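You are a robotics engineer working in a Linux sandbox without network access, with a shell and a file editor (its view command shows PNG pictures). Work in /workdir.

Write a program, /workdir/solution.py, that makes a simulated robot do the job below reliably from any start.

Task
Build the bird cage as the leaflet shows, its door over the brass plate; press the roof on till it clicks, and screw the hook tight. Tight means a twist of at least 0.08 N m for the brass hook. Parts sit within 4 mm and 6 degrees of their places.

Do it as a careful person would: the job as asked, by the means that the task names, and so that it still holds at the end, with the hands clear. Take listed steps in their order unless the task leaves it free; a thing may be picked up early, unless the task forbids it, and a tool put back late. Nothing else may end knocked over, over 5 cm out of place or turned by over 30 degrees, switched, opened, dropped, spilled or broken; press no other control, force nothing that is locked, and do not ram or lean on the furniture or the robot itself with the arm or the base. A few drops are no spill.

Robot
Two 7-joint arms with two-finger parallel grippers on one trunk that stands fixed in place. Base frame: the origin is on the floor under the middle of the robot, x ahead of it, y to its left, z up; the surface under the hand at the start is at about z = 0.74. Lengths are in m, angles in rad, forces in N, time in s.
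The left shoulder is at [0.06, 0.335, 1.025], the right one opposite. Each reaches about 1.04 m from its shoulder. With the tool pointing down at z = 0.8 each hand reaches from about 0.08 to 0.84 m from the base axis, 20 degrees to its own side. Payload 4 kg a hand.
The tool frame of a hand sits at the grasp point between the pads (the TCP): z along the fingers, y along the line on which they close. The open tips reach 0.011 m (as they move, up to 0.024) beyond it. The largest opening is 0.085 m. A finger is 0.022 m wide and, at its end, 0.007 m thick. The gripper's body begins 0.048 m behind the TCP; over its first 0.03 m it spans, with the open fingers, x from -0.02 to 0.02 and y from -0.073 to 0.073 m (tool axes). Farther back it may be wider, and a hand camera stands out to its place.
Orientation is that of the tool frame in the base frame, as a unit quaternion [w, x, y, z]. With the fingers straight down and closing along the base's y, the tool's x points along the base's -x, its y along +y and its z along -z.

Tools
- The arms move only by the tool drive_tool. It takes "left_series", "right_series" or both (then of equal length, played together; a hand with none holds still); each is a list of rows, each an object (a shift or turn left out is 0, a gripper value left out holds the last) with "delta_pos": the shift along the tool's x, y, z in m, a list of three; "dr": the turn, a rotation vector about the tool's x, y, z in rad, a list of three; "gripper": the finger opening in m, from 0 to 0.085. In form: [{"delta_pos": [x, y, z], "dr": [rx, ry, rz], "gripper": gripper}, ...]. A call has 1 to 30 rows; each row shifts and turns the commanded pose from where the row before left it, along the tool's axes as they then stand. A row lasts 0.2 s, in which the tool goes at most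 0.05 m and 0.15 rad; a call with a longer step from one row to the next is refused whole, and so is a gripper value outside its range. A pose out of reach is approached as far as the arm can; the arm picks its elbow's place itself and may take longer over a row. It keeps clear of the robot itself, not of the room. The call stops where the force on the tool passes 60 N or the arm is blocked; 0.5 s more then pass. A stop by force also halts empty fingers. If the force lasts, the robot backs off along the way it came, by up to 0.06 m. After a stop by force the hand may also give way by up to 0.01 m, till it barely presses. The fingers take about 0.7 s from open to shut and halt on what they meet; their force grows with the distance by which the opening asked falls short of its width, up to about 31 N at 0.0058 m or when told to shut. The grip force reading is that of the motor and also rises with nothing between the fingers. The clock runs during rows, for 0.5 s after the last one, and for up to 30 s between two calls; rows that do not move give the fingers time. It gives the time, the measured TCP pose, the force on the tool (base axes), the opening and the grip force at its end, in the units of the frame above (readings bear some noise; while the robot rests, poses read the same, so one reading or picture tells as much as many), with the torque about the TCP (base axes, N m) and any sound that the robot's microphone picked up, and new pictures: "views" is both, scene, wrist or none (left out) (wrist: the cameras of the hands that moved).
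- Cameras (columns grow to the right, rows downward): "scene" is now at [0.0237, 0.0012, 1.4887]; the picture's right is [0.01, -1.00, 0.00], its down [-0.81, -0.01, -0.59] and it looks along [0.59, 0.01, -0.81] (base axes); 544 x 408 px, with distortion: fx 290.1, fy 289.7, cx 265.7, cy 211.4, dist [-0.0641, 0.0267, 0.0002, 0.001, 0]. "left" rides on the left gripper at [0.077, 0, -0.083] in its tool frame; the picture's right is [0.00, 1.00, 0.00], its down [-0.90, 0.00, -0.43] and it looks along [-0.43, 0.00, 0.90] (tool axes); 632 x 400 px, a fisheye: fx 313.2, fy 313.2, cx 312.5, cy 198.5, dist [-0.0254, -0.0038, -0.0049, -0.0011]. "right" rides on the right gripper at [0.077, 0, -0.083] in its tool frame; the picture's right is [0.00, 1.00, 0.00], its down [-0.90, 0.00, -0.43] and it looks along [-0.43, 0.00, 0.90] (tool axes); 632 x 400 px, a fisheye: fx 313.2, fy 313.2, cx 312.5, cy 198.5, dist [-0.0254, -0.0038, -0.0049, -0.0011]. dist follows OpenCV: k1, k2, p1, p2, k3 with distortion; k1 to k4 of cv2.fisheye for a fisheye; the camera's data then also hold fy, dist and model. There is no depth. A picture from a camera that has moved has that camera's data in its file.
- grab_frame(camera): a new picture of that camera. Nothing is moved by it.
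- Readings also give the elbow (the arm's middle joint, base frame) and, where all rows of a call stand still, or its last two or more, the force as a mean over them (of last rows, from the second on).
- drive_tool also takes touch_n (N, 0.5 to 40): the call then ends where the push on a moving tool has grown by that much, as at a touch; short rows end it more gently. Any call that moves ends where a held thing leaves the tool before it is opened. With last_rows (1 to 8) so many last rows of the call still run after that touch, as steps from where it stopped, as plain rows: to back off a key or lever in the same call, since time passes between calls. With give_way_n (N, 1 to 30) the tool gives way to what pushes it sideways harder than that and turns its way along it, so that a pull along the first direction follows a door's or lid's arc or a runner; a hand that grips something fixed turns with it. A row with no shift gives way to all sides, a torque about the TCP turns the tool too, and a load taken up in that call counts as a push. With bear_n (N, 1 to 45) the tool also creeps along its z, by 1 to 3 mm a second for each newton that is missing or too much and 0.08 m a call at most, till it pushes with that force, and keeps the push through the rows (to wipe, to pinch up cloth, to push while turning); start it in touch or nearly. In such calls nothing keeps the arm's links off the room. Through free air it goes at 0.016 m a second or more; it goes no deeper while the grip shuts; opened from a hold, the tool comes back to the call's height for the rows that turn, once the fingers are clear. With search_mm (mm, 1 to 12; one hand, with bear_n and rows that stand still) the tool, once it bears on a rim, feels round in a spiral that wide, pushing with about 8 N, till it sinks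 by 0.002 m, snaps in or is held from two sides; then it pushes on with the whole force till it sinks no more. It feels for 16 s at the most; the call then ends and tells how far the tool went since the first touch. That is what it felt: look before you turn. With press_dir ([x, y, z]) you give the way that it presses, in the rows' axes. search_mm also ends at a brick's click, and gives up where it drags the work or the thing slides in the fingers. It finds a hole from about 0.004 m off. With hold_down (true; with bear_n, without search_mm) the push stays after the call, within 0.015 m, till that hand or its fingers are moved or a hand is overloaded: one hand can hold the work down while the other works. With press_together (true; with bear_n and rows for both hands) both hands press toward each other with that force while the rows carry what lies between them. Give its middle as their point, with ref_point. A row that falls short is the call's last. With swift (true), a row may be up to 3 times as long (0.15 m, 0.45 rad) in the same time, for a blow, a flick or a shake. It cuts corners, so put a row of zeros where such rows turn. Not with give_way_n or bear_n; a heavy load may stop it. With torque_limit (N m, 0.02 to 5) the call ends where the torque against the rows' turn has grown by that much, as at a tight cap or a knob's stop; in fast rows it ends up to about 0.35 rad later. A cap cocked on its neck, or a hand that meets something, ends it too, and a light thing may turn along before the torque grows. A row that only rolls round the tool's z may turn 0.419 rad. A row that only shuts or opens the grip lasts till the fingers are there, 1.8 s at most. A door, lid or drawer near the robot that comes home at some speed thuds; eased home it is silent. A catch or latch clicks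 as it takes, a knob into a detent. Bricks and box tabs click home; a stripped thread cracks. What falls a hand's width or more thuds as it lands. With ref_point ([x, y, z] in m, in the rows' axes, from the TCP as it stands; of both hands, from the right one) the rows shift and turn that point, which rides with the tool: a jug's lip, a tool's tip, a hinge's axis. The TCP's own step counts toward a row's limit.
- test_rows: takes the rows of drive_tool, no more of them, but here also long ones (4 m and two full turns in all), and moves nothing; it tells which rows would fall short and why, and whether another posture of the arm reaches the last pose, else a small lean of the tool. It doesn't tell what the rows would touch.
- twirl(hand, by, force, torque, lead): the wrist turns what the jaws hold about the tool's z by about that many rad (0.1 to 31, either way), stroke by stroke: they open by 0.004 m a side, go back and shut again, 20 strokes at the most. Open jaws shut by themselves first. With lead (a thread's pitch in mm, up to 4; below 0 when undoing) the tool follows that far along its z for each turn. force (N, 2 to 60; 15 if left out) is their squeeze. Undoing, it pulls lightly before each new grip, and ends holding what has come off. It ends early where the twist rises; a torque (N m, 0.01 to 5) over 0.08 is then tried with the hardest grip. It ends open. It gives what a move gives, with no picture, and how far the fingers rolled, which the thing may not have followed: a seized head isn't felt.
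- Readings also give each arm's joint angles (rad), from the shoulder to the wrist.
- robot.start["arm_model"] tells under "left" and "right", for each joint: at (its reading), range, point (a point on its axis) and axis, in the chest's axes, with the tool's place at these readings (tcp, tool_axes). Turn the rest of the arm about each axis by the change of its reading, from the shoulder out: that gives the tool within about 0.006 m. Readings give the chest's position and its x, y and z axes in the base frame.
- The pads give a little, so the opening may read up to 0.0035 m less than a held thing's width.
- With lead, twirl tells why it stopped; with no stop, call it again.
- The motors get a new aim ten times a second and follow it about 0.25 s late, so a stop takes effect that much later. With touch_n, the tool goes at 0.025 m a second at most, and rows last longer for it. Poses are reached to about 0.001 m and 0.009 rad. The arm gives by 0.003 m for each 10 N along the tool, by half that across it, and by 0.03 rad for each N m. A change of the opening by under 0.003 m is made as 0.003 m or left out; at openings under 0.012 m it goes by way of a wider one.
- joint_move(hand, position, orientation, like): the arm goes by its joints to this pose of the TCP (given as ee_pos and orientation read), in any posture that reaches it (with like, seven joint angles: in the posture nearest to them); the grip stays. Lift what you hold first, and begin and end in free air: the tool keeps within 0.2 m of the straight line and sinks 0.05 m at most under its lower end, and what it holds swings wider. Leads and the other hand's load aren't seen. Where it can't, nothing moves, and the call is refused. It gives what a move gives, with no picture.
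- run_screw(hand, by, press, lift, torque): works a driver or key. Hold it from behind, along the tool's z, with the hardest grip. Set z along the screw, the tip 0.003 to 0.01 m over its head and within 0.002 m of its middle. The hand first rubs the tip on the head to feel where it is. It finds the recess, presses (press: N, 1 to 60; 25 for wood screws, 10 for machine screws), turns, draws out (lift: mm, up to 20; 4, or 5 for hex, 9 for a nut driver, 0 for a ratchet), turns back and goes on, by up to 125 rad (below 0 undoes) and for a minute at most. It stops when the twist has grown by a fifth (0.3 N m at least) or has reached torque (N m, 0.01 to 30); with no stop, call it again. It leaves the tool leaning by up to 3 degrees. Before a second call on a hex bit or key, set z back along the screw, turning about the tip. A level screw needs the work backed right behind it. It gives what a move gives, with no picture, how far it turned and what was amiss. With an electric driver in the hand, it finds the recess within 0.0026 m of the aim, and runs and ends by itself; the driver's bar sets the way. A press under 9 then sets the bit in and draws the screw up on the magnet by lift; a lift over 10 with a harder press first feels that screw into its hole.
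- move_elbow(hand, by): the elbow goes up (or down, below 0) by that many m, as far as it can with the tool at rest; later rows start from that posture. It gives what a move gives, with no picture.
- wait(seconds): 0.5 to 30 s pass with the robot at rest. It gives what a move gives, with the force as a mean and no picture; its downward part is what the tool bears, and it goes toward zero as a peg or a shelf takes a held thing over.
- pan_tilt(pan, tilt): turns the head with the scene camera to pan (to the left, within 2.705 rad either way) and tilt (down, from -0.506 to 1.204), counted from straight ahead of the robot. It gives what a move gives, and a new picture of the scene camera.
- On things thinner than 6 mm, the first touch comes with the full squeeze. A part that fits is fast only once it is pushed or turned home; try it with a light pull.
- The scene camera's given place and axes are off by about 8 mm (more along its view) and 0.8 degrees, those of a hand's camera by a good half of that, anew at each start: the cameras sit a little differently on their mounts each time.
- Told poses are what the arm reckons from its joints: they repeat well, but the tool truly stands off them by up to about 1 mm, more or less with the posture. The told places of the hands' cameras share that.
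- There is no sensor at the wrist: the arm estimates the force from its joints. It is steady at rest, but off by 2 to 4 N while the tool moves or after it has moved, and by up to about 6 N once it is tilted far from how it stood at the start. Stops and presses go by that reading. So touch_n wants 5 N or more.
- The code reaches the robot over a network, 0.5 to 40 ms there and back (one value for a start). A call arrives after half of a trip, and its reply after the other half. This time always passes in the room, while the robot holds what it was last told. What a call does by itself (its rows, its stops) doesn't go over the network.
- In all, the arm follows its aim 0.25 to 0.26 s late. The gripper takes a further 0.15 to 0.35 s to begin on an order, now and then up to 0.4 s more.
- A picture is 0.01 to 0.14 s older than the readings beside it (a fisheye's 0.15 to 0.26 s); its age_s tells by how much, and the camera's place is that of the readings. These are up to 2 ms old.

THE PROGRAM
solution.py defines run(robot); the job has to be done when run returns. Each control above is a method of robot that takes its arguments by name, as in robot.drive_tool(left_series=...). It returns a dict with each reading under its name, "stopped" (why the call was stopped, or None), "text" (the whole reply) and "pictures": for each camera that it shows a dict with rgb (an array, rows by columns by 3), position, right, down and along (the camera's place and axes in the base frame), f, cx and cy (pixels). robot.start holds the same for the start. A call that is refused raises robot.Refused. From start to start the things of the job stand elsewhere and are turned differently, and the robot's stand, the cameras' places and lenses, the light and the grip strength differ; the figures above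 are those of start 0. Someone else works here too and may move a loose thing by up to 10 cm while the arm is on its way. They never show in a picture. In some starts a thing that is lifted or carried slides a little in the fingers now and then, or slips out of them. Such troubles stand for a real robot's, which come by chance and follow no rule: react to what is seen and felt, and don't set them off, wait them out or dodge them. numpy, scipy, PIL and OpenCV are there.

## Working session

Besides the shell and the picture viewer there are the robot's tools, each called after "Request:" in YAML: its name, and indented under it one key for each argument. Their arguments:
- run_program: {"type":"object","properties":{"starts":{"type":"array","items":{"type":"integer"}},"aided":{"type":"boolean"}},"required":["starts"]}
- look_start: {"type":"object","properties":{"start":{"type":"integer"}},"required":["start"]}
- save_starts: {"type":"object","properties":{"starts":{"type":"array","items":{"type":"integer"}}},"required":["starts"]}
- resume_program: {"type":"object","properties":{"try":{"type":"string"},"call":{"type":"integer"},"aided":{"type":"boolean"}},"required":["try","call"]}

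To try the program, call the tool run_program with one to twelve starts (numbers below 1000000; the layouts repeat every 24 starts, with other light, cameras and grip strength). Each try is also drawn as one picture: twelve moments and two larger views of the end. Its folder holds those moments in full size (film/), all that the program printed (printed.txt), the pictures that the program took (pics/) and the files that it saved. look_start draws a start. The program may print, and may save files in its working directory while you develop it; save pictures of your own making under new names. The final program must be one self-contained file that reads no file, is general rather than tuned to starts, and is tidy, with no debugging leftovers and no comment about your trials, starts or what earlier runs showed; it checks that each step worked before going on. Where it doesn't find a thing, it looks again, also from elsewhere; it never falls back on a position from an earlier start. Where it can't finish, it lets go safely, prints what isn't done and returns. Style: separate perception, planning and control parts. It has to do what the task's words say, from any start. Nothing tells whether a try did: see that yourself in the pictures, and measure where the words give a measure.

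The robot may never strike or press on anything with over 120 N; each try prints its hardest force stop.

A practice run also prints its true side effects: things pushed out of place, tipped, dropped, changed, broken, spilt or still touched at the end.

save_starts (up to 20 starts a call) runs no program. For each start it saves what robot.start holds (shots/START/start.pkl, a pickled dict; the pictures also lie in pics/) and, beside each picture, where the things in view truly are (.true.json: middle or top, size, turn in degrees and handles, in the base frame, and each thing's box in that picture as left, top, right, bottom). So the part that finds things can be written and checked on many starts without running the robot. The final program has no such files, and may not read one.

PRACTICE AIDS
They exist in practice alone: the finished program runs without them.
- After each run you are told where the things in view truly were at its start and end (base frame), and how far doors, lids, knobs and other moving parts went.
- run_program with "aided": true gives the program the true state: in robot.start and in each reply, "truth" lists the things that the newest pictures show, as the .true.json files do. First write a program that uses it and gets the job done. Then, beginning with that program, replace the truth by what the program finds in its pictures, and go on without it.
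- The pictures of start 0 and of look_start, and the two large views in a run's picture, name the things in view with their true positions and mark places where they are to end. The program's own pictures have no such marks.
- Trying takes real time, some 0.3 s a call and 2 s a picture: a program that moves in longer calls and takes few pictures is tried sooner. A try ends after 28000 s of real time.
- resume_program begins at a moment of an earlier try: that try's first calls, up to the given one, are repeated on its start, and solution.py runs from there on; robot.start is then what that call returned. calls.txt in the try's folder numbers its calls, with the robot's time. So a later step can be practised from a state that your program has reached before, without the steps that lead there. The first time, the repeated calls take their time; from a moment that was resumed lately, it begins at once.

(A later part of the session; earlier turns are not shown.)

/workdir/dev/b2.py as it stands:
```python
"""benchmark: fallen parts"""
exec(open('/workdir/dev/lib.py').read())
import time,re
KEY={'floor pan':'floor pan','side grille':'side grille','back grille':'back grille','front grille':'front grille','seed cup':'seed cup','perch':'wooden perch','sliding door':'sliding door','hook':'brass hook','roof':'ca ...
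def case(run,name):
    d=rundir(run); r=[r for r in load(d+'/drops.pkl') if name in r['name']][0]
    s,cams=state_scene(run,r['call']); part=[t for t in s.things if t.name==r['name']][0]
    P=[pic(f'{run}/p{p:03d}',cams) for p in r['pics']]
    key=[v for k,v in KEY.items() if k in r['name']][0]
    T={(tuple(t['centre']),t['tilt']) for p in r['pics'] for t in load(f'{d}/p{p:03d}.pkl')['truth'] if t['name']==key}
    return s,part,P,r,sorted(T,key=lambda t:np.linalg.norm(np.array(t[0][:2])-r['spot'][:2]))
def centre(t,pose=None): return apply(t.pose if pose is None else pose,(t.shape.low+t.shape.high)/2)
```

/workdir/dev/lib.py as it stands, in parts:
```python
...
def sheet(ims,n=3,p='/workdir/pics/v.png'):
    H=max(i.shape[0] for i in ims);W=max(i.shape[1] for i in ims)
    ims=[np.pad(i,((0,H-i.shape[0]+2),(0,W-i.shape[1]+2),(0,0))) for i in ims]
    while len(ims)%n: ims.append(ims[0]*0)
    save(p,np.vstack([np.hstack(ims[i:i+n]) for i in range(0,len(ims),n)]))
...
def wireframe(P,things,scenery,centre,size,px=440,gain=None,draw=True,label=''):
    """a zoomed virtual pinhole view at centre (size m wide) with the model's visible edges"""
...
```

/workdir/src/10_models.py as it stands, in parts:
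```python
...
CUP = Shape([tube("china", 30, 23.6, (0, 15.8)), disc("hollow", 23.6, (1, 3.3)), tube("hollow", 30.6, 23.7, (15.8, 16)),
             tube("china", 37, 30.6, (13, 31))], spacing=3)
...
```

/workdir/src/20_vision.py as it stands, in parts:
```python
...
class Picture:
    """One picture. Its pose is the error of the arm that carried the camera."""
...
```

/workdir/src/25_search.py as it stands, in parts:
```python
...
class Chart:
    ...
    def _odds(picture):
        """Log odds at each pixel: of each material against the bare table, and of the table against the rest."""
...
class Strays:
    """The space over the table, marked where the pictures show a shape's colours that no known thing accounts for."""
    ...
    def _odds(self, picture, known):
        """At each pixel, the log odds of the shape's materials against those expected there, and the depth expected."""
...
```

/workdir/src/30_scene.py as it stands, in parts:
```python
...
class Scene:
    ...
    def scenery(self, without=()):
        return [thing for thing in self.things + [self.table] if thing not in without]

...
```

View /workdir/pics/v.png

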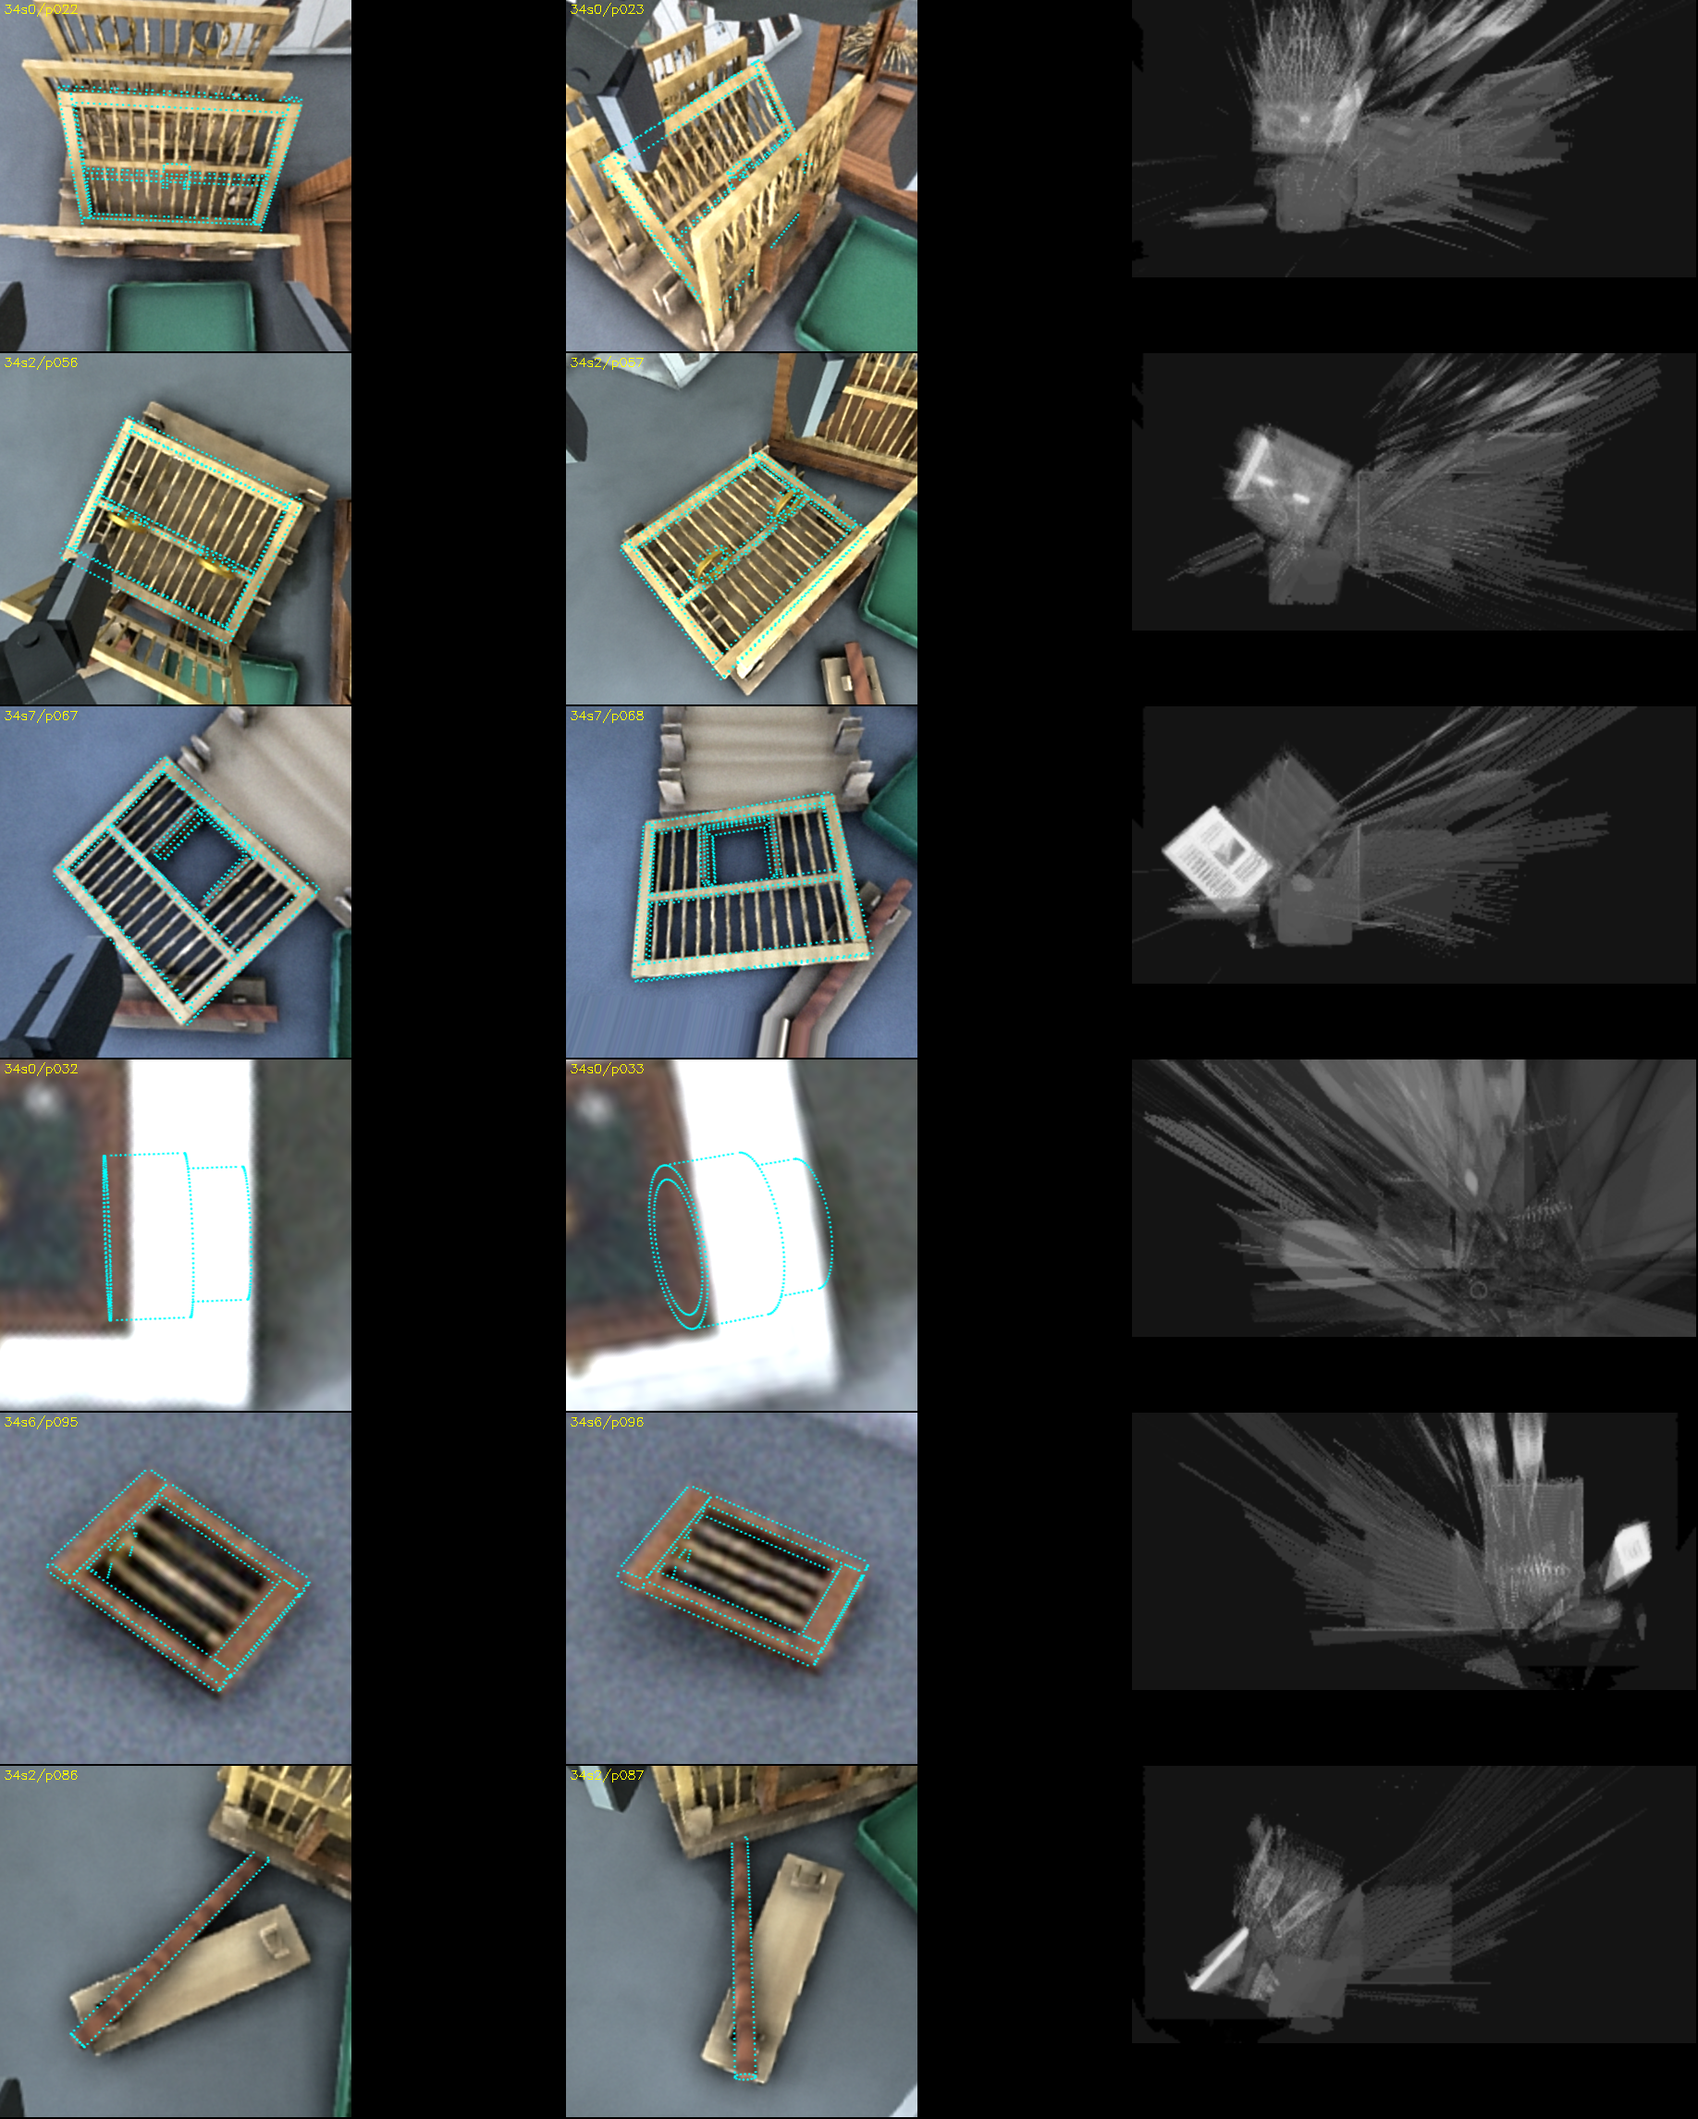

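```bash
cd /workdir && cat > dev/t1.py <<'E'
exec(open('/workdir/dev/b2.py').read())
ims=[]
for run,name,c in (('34s3','first seed',(0.569,-0.185,0.759)),('34s6','first seed',(0.654,-0.169,0.758)),('34s6','second seed',(0.429,-0.112,0.755)),('34s7','first seed',(0.617,-0.272,0.763)),('34s8','first seed',(0.56,-0.169,0.755))):
    s,part,P,r,T=case(run,name); S=Strays.__new__(Strays); S.shape=CUP
    for Q in P[4:8]:
        ims.append(wireframe(Q,[],[],np.array(c),.08,200,draw=False,gain=1))
        o,_=S._odds(Q,s.scenery([part])); R=Picture(dict(Q.data,rgb=np.dstack([np.clip(o*50+128,0,255)]*3)),Q.camera,.08); R.name=''
        ims.append(wireframe(R,[],[],np.array(c),.08,200,draw=False,gain=1))
sheet(ims,8)
E
cd dev; OMP_NUM_THREADS=1 python3 t1.py
```

```text
(no output)
```

View /workdir/pics/v.png

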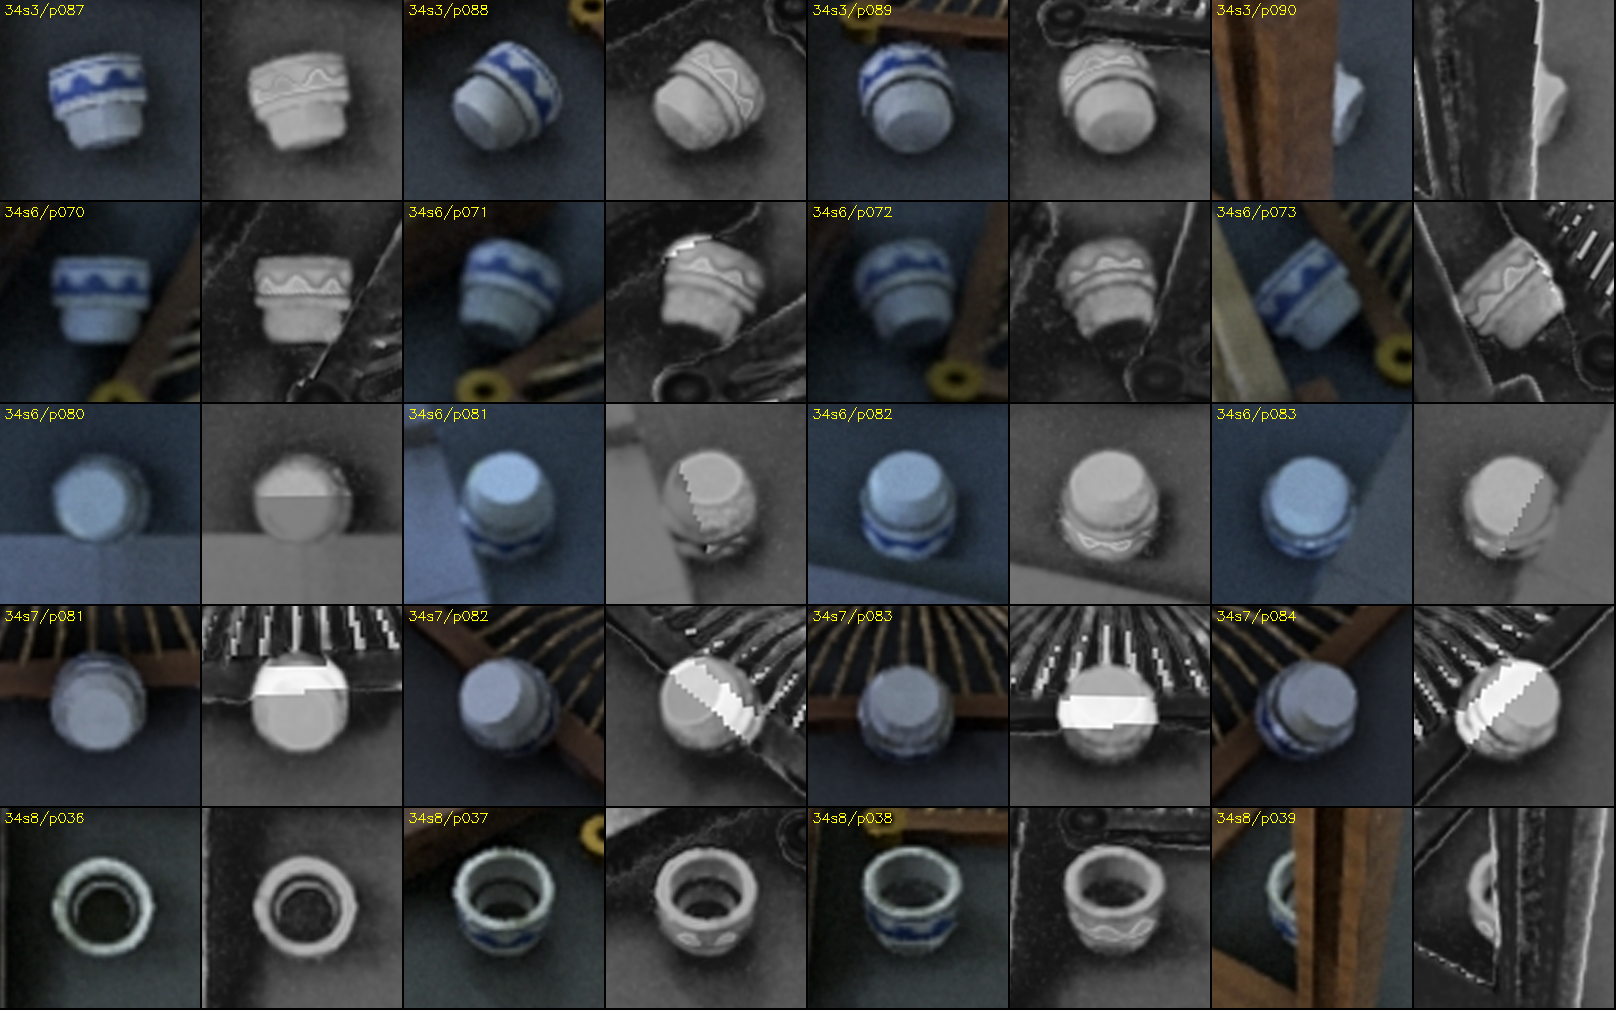

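```bash
cd /workdir; wc -l src/*.py; cat src/00_head.py src/10_models.py
```

```text
    93 src/00_head.py
   277 src/10_models.py
   322 src/20_vision.py
   162 src/25_search.py
   173 src/30_scene.py
   101 src/40_reach.py
   261 src/50_plans.py
   165 src/60_arm.py
   162 src/70_crew.py
   211 src/75_handling.py
   145 src/80_job.py
  2072 total
"""Builds the bird cage in the leaflet's order with two arms.

The file has four parts:
  models      the measured shapes of the kit's parts, the hand and the room
  perception  finds parts in the pictures and fits their poses to the edges seen
  planning    arm postures, grips and the place to which the grille rack is drawn
  control     arm moves, and the assembly steps with their checks

Poses are 4 x 4 matrices in the base frame, in metres. Shapes are written in millimetres.
"""
import contextlib
import itertools
import math
import re
from collections import namedtuple
from functools import cached_property, lru_cache

import cv2
import numpy as np
from numpy.linalg import inv as inverse
from scipy.ndimage import gaussian_filter, gaussian_filter1d
from scipy.spatial.transform import Rotation

MM = 0.001
DEG = math.pi / 180
TABLE_Z = 0.74
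UP = np.array([0.0, 0.0, 1.0])


def shift(x=0.0, y=0.0, z=0.0):
    pose = np.eye(4)
    pose[:3, 3] = x, y, z
    return pose


def turn(axis, degrees):
    i, j = {"x": (1, 2), "y": (2, 0), "z": (0, 1)}[axis]
    pose = np.eye(4)
    pose[i, i] = pose[j, j] = math.cos(degrees * DEG)
    pose[j, i] = math.sin(degrees * DEG)
    pose[i, j] = -pose[j, i]
    return pose


def twist(six):
    """The pose of a shift and a rotation vector."""
    pose = shift(*six[:3])
    pose[:3, :3] = Rotation.from_rotvec(six[3:]).as_matrix()
    return pose


def untwist(pose):
    return np.r_[pose[:3, 3], Rotation.from_matrix(pose[:3, :3]).as_rotvec()]


def apply(pose, points):
    return np.asarray(points) @ pose[:3, :3].T + pose[:3, 3]


def unit(vectors):
    return vectors / (np.linalg.norm(vectors, axis=-1, keepdims=True) + 1e-12)


def raised(pose, height):
    return shift(z=height) @ pose


def yaw_of(pose):
    return math.atan2(pose[1, 0], pose[0, 0]) / DEG


def tilt_of(pose):
    return math.acos(min(1.0, pose[2, 2])) / DEG


def upright(x, y, z, yaw):
    return shift(x, y, z) @ turn("z", yaw)


def levelled(pose):
    return upright(*pose[:3, 3], yaw_of(pose))


def gap(a, b):
    """Distance (m) and angle (degrees) between two poses."""
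    six = untwist(inverse(a) @ b)
    return np.linalg.norm(six[:3]), np.linalg.norm(six[3:]) / DEG


def blend(a, b, share):
    return a @ twist(untwist(inverse(a) @ b) * share)


# ======================================================================================
# Models
# ======================================================================================

# Colour of each material against the table's grey: log brightness, log(R/B), log(G/R),
# then the spread of each.
MATERIALS = {
    "table": (0.0, 0.02, 0.0, 0.6, 0.14, 0.08),
    "wood": (-0.25, 0.73, -0.38, 0.7, 0.26, 0.12),
    "bamboo": (0.2, 0.62, -0.22, 0.6, 0.20, 0.08),
    "pine": (0.0, 0.44, -0.19, 0.6, 0.16, 0.08),
    "brass": (0.25, 1.05, -0.26, 0.6, 0.32, 0.10),
    "green": (-0.25, -0.19, 0.36, 0.7, 0.16, 0.16),
    "china": (0.8, 0.05, -0.03, 0.22, 0.16, 0.09),
    "blue": (0.0, -0.4, 0.08, 0.7, 0.4, 0.15),
    "rubber": (-0.6, 0.05, -0.02, 0.6, 0.2, 0.12),
    "steel": (0.25, 0.0, 0.0, 0.6, 0.2, 0.12),
    "hollow": (-0.4, 0.1, -0.03, 0.9, 0.5, 0.25),
    "unknown": (0.0, 0.0, 0.0, 3.0, 3.0, 3.0),
    "hand": (0.0, 0.0, 0.0, 3.0, 3.0, 3.0),
}
MATERIAL = {name: index for index, name in enumerate(MATERIALS)}
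COLOURS = np.array(list(MATERIALS.values()), np.float32)

Solid = namedtuple("Solid", "pose half round material traced bore", defaults=[0.0])


def box(material, x, y, z, traced=True):
    spans = np.array([x, y, z], float) * MM
    return Solid(shift(*spans.mean(1)), abs(spans[:, 1] - spans[:, 0]) / 2, False, material, traced)


def rod(material, start, end, diameter, traced=True):
    start, end = np.array(start, float) * MM, np.array(end, float) * MM
    pose = shift(*(start + end) / 2)
    pose[:3, :3] = Rotation.align_vectors([end - start], [UP])[0].as_matrix()
    half = np.array([diameter * MM, diameter * MM, np.linalg.norm(end - start)]) / 2
    return Solid(pose, half, True, material, traced)


def disc(material, diameter, z, at=(0, 0), traced=True):
    return rod(material, (*at, z[0]), (*at, z[1]), diameter, traced)


def tube(material, diameter, bore, z, traced=True):
    return disc(material, diameter, z, traced=traced)._replace(bore=bore * MM / 2)


def wire(material, points, diameter):
    return [rod(material, a, b, diameter) for a, b in zip(points, points[1:])]


def copies(solids, yaws):
    return [s._replace(pose=turn("z", yaw) @ s.pose) for yaw in yaws for s in solids]


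def both(span):
    return [span, (-span[1], -span[0])]


class Shape:
    """A rigid thing made of boxes and cylinders, with points along its edges."""

    def __init__(self, solids, spacing=4.0):
        self.solids, self.spacing = solids, spacing
        self.axes = np.array([s.pose[:3, :3] for s in solids])
        self.centres = np.array([s.pose[:3, 3] for s in solids])
        self.halves = np.array([s.half for s in solids])
        self.round = np.array([s.round for s in solids])
        self.bores = np.array([s.bore for s in solids])
        self.materials = np.array([MATERIAL[s.material] for s in solids])
        extent = np.einsum("mij,mj->mi", abs(self.axes), self.halves)
        self.low, self.high = (self.centres - extent).min(0), (self.centres + extent).max(0)

    @cached_property
    def creases(self):
        return [edge for solid in self.solids if solid.traced for edge in self._creases(solid)]

    @cached_property
    def cloud(self):
        """Points all over the shape, for judging clearances."""
        points = [edge[0] for solid in self.solids for edge in self._creases(solid)]
        points += [s.pose[:3, 3] + np.outer(self._along(s.half[2]), s.pose[:3, 2]) for s in self.solids if s.round]
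        points = np.vstack(points)
        return points[np.unique(np.floor(points / (6 * MM)), axis=0, return_index=True)[1]]

    def filling(self, count):
        """Points spread evenly over the bulk of the shape, thin bars left out."""
        chance = np.random.default_rng(0)
        sizes = np.sort(self.halves, axis=1)
        areas = sizes[:, 2] * sizes[:, 1] * (sizes[:, 1] > 1.6 * MM)
        some = chance.choice(len(areas), count, p=areas / areas.sum())
        local = chance.uniform(-1, 1, (count, 3))
        local[:, :2] /= np.maximum(np.linalg.norm(local[:, :2], axis=1) * self.round[some], 1)[:, None]
        return self.centres[some] + np.einsum("mij,mj->mi", self.axes[some], local * self.halves[some])

    def _along(self, half):
        count = int(2 * half / (self.spacing * MM))
        return ((np.arange(count) + 0.5) * 2 / max(count, 1) - 1) * max(half - MM, 0)

    def _creases(self, solid):
        axes = solid.pose[:3, :3]
        if solid.round:
            for radius, end in itertools.product((solid.half[0], solid.bore), (-1, 1)):
                if radius > 4 * MM:
                    count = int(2 * math.pi * radius / (self.spacing * MM)) + 4
                    angle = np.arange(count) * 2 * math.pi / count
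                    out = np.c_[np.cos(angle), np.sin(angle), np.zeros(count)]
                    yield apply(solid.pose, out * radius + end * solid.half[2] * UP), np.cross(UP, out) @ axes.T
            return
        for i in range(3):
            steps = self._along(solid.half[i])
            for signs in itertools.product((-1, 1), repeat=2):
                points = np.tile((signs[:i] + (0,) + signs[i:]) * solid.half, (len(steps), 1))
                points[:, i] = steps
                yield apply(solid.pose, points), np.tile(axes[:, i], (len(steps), 1))

    def distance(self, points, limit=0.03):
        """The distance to the nearest of the points, up to a limit; below 0 inside."""
        points = points[((points > self.low - limit) & (points < self.high + limit)).all(1)]
        local = abs((points - self.centres[:, None]) @ self.axes)
        local[self.round, :, 0] = np.hypot(local[self.round, :, 0], local[self.round, :, 1])
        local[self.round, :, 1] = -1
        excess = local - self.halves[:, None]
        distances = np.linalg.norm(np.maximum(excess, 0), axis=2) + np.minimum(excess.max(2), 0)
        return distances.min(initial=limit)

    def edges(self, eye):
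        """Edge points and their directions, with the outlines of cylinders seen from eye."""
        edges = list(self.creases)
        for solid in self.solids:
            if solid.round and solid.traced:
                axis, centre, radius = solid.pose[:3, 2], solid.pose[:3, 3], solid.half[0]
                across = np.cross(axis, centre - eye)
                sine = radius / max(np.linalg.norm(across), radius)
                side = unit(across) * radius * math.sqrt(1 - sine ** 2)
                line = centre + np.cross(axis, unit(across)) * radius * sine + np.outer(self._along(solid.half[2]), axis)
                edges += [(line + sign * side, np.tile(axis, (len(line), 1))) for sign in (-1, 1)]
        return np.vstack([e[0] for e in edges]), np.vstack([e[1] for e in edges])

    def cast(self, eye, rays):
        """Depth, solid index and face normal of each ray's first hit."""
        start = np.einsum("mji,mj->mi", self.axes, eye - self.centres)[:, None]
        way = rays @ self.axes + 1e-12
        half = self.halves[:, None]
        near = (-np.sign(way) * half - start) / way
        far = (np.sign(way) * half - start) / way
        curved = self.round
        a = (way[curved, :, :2] ** 2).sum(2)
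        b = (way[curved, :, :2] * start[curved, :, :2]).sum(2)
        c = (start[curved, :, :2] ** 2).sum(2)
        outer, inner = (np.sqrt(np.maximum(b * b - a * (c - radii[curved, None] ** 2), 0))
                        for radii in (self.halves[:, 0], self.bores))
        in_bore = abs(a * np.maximum(near[curved, :, 2], (-b - outer) / a) + b) < inner
        near[curved, :, :2] = (np.where(in_bore, inner - b, -b - outer) / a)[..., None]
        far[curved, :, :2] = ((outer - b) / a)[..., None]
        entry = near.max(2)
        entry[(entry >= far.min(2)) | (entry <= 0)] = np.inf
        first, each = entry.argmin(0), np.arange(len(rays))
        return entry[first, each], first, self.axes[first, :, near[first, each].argmax(1)]


GROOVE = 95.2 * MM      # from the cage's middle to the plane of a grille
SILL = 30 * MM          # the grilles stand this high in the frame
RECESS = 18 * MM        # and the floor pan this high
POST_TOP = 178.3 * MM
PIN_TOP = 188 * MM
PIN = 97.6              # mm from the middle to a pin or eyelet, along each axis
QUARTERS = (0, 90, 180, 270)

FRAME = Shape(
    [box("wood", (-107.2, 107.2), (-107.2, 107.2), (0, 10)),
     box("wood", (-80, 80), (-80, 80), (10, 18), traced=False),
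     box("brass", (-106.8, -100.3), (-30, 30), (15, 28.5))]
    + copies([box("wood", (71.9, 106.2), (-106.2, 71.9), (10, 28)),
              box("wood", (91.4, 104.1), (91.4, 104.1), (28, 178.4)),
              box("wood", (86.4, 91.4), (98.9, 104.1), (28, 178.4)),
              box("wood", (98.9, 104.1), (86.4, 91.4), (28, 178.4)),
              box("wood", (86.4, 91.5), (86.4, 91.5), (28, 178.4)),
              disc("brass", 6.3, (178.4, 188), (PIN, PIN))], QUARTERS), spacing=6)

PLATE = np.linspace((-103.5, -27, 28.5), (-103.5, 27, 28.5), 13) * MM      # along the top of the brass plate

PAN = Shape([box("green", (-67, 67), (-67, 67), (0, 3), traced=False)]
            + copies([box("green", (67.6, 70.3), (-63.3, 63.3), (2, 20.3), traced=False),
                      rod("green", (68.9, -63.3, 1.7), (68.9, 63.3, 1.7), 3)]
                     + wire("green", [(69, -63.3, 20.3), (69, 63.3, 20.3), (63.3, 69, 20.3)], 3), QUARTERS), spacing=5)

GRILLE_TOP = 148 * MM
BARS = np.arange(-6, 7) * 12.5


def grille(extras, opening=0):
    """x runs along a grille, y through it and z up from its foot."""
    rails = [box("bamboo", (-90, 90), (-3, 3), (136, 148)),
             box("bamboo", (-81, 81), (-3, 3), (78, 84.5)),
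             box("bamboo", (-81, 81), (-3, 3), (0, 10))]
    stiles = [box("bamboo", x, (-3, 3), (0, 136)) for x in both((81, 90))]
    bars = [rod("bamboo", (x, 0, 85 if abs(x) < opening else 10), (x, 0, 136), 3, traced=False)
            for x in BARS]
    return Shape(rails + stiles + bars + extras, spacing=5)


RING = np.array([43.5, 24.5, 82])       # middle of a cup ring on the back grille
RING_ANGLES = np.linspace(0, 2 * math.pi, 17)

SIDE_GRILLE = grille([box("wood", (-11, 11), (3, 17), (64, 68))]
                     + [box("wood", x, (3, 17), (68, 82)) for x in both((7.5, 11))])
BACK_GRILLE = grille([part for side in (-1, 1) for part in wire(
    "brass", [RING * (side, 1, 1) + (18 * math.cos(a), 18 * math.sin(a), 0) for a in RING_ANGLES], 3)])
FRONT_GRILLE = grille([box("wood", (-34, 34), (-12.8, -3), (12, 15))]
                      + [box("wood", x, (-12.8, 2.8), (15, 69)) for x in both((30.5, 34.2))]
                      + [box("wood", x, (-12.8, -9.8), (15, 69)) for x in both((25.3, 30.5))], opening=28)

SHELF = 18 * MM         # top of each holder's base plate
SLOTS = np.array([-83.5, -35, 20, 75]) * MM
RACK = Shape([box("pine", (-100, 100), (-100, 100), (0, 18))]
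             + [box("pine", x, (slot / MM + y[0], slot / MM + y[1]), (18, 50), traced=False)
                for slot in SLOTS for x in both((75, 92)) for y in both((3.5, 7.5))], spacing=6)

PERCH = Shape([rod("wood", (-90, 0, 0), (90, 0, 0), 12)])
PERCH_HOLDER = Shape([box("pine", (-80, 80), (-22, 22), (0, 18))]
                     + [box("pine", x, y, (18, 34), traced=False) for x in both((55, 66)) for y in both((6.5, 10))])

CUP = Shape([tube("china", 30, 23.6, (0, 15.8)), disc("hollow", 23.6, (1, 3.3)), tube("hollow", 30.6, 23.7, (15.8, 16)),
             tube("china", 37, 30.6, (13, 31))], spacing=3)

DOOR = Shape([box("wood", (-29, 29), (-2.5, 2.5), (62.5, 72)), box("wood", (-22.2, 22.2), (-2.5, 2.5), (0, 8)),
              box("brass", (-6.8, 6.8), (-19.2, -2.5), (59.5, 71))]
             + [box("wood", x, (-2.5, 2.5), (0, 62.5)) for x in both((22.2, 29))]
             + [rod("bamboo", (x, 0, 8), (x, 0, 62.5), 3, traced=False) for x in (-11, 0, 11)], spacing=3)
DOOR_HOLDER = Shape([box("pine", (-64.8, 64.8), (-29.8, 29.8), (0, 17.5))]
                    + [box("pine", (-53.2, 3.2), y, (17.5, 42)) for y in both((4, 7))])

COLLAR = Shape([disc("brass", 25.8, (0, 12))], spacing=2)
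HOOK = Shape(COLLAR.solids
             + wire("brass", [(0, 0, 12), (0, 0, 26)]
                    + [(16.1 * math.cos(a * DEG), 0, 44.5 + 16.1 * math.sin(a * DEG)) for a in range(-60, 211, 30)], 4.5),
             spacing=3)

HUB_TOP, STUD_TOP = 52 * MM, 63 * MM    # over the roof's underside
THREAD, THREAD_PITCH = 5.5 * MM, 1 * MM
ROOF = Shape([disc("wood", 39.5, (31.5, 36.5)), disc("wood", 27.6, (36.5, 52)), disc("brass", 4.6, (52, 63))]
             + copies([box("wood", (89.2, 103.7), (-90, 90), (0, 10)),
                       disc("brass", 20.5, (0, 10.2), (PIN, PIN)),
                       disc("hollow", 8.3, (9, 10.25), (PIN, PIN))]
                      + [rod("bamboo", (17, y / 5, 31), (92, y, 11), 3, traced=False) for y in np.arange(-6, 7) * 14.5],
                      QUARTERS))

TABLE = Shape([box("table", (430, 1120), (-600, 550), (700, 740), traced=False)])


def fingertip(opening):
    """How far the fingertips reach beyond the TCP at this opening."""
    return 0.0108 + math.sqrt(0.0575 ** 2 - (opening / 2 - 0.0057) ** 2) - 0.044


@lru_cache(maxsize=None)
def hand_shape(opening):
    """The gripper, its camera and the wrist, in the tool frame."""
    inner, tip = opening / 2 / MM, fingertip(opening) / MM
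    hull = [box("hand", (-20, 20), (-42, 42), (-90, -48)), disc("hand", 78, (-310, -88)),
            box("hand", (-58, -36), (-15, 15), (-118, -78)), box("hand", (36, 100), (-15, 15), (-120, -78)),
            box("hand", (35, 78), (-47, 47), (-167, -133))]
    pads = []
    for side in (-1, 1):
        knuckle = (0, side * (54 + inner / 4), -59 - 0.6 * inner)
        pads += [box("rubber", (-11, 11), (side * inner, side * (inner + 1.5)), (tip - 37.5, tip))]
        hull += [box("steel", (-11, 11), (side * (inner + 1.5), side * (inner + 7)), (tip - 37.5, tip))]
        hull += [box("hand", (-10, 10), (side * (inner + 7), side * (inner + 13.5)), (tip - 37, tip - 4)),
                 box("hand", (-14, 14), (side * (inner + 1), side * (inner + 29)), (tip - 51, tip - 37)),
                 rod("hand", (0, side * (inner + 24), tip - 43), knuckle, 16),
                 rod("hand", (0, side * 31, -80), np.add(knuckle, (0, side * 8, 0)), 20)]
        hull += [rod("hand", (x, side * (inner + 8), tip - 41), (x, side * 14, -72), 14) for x in (-13, 13)]
    return Shape(pads + [solid._replace(traced=False) for solid in hull], spacing=2)
```

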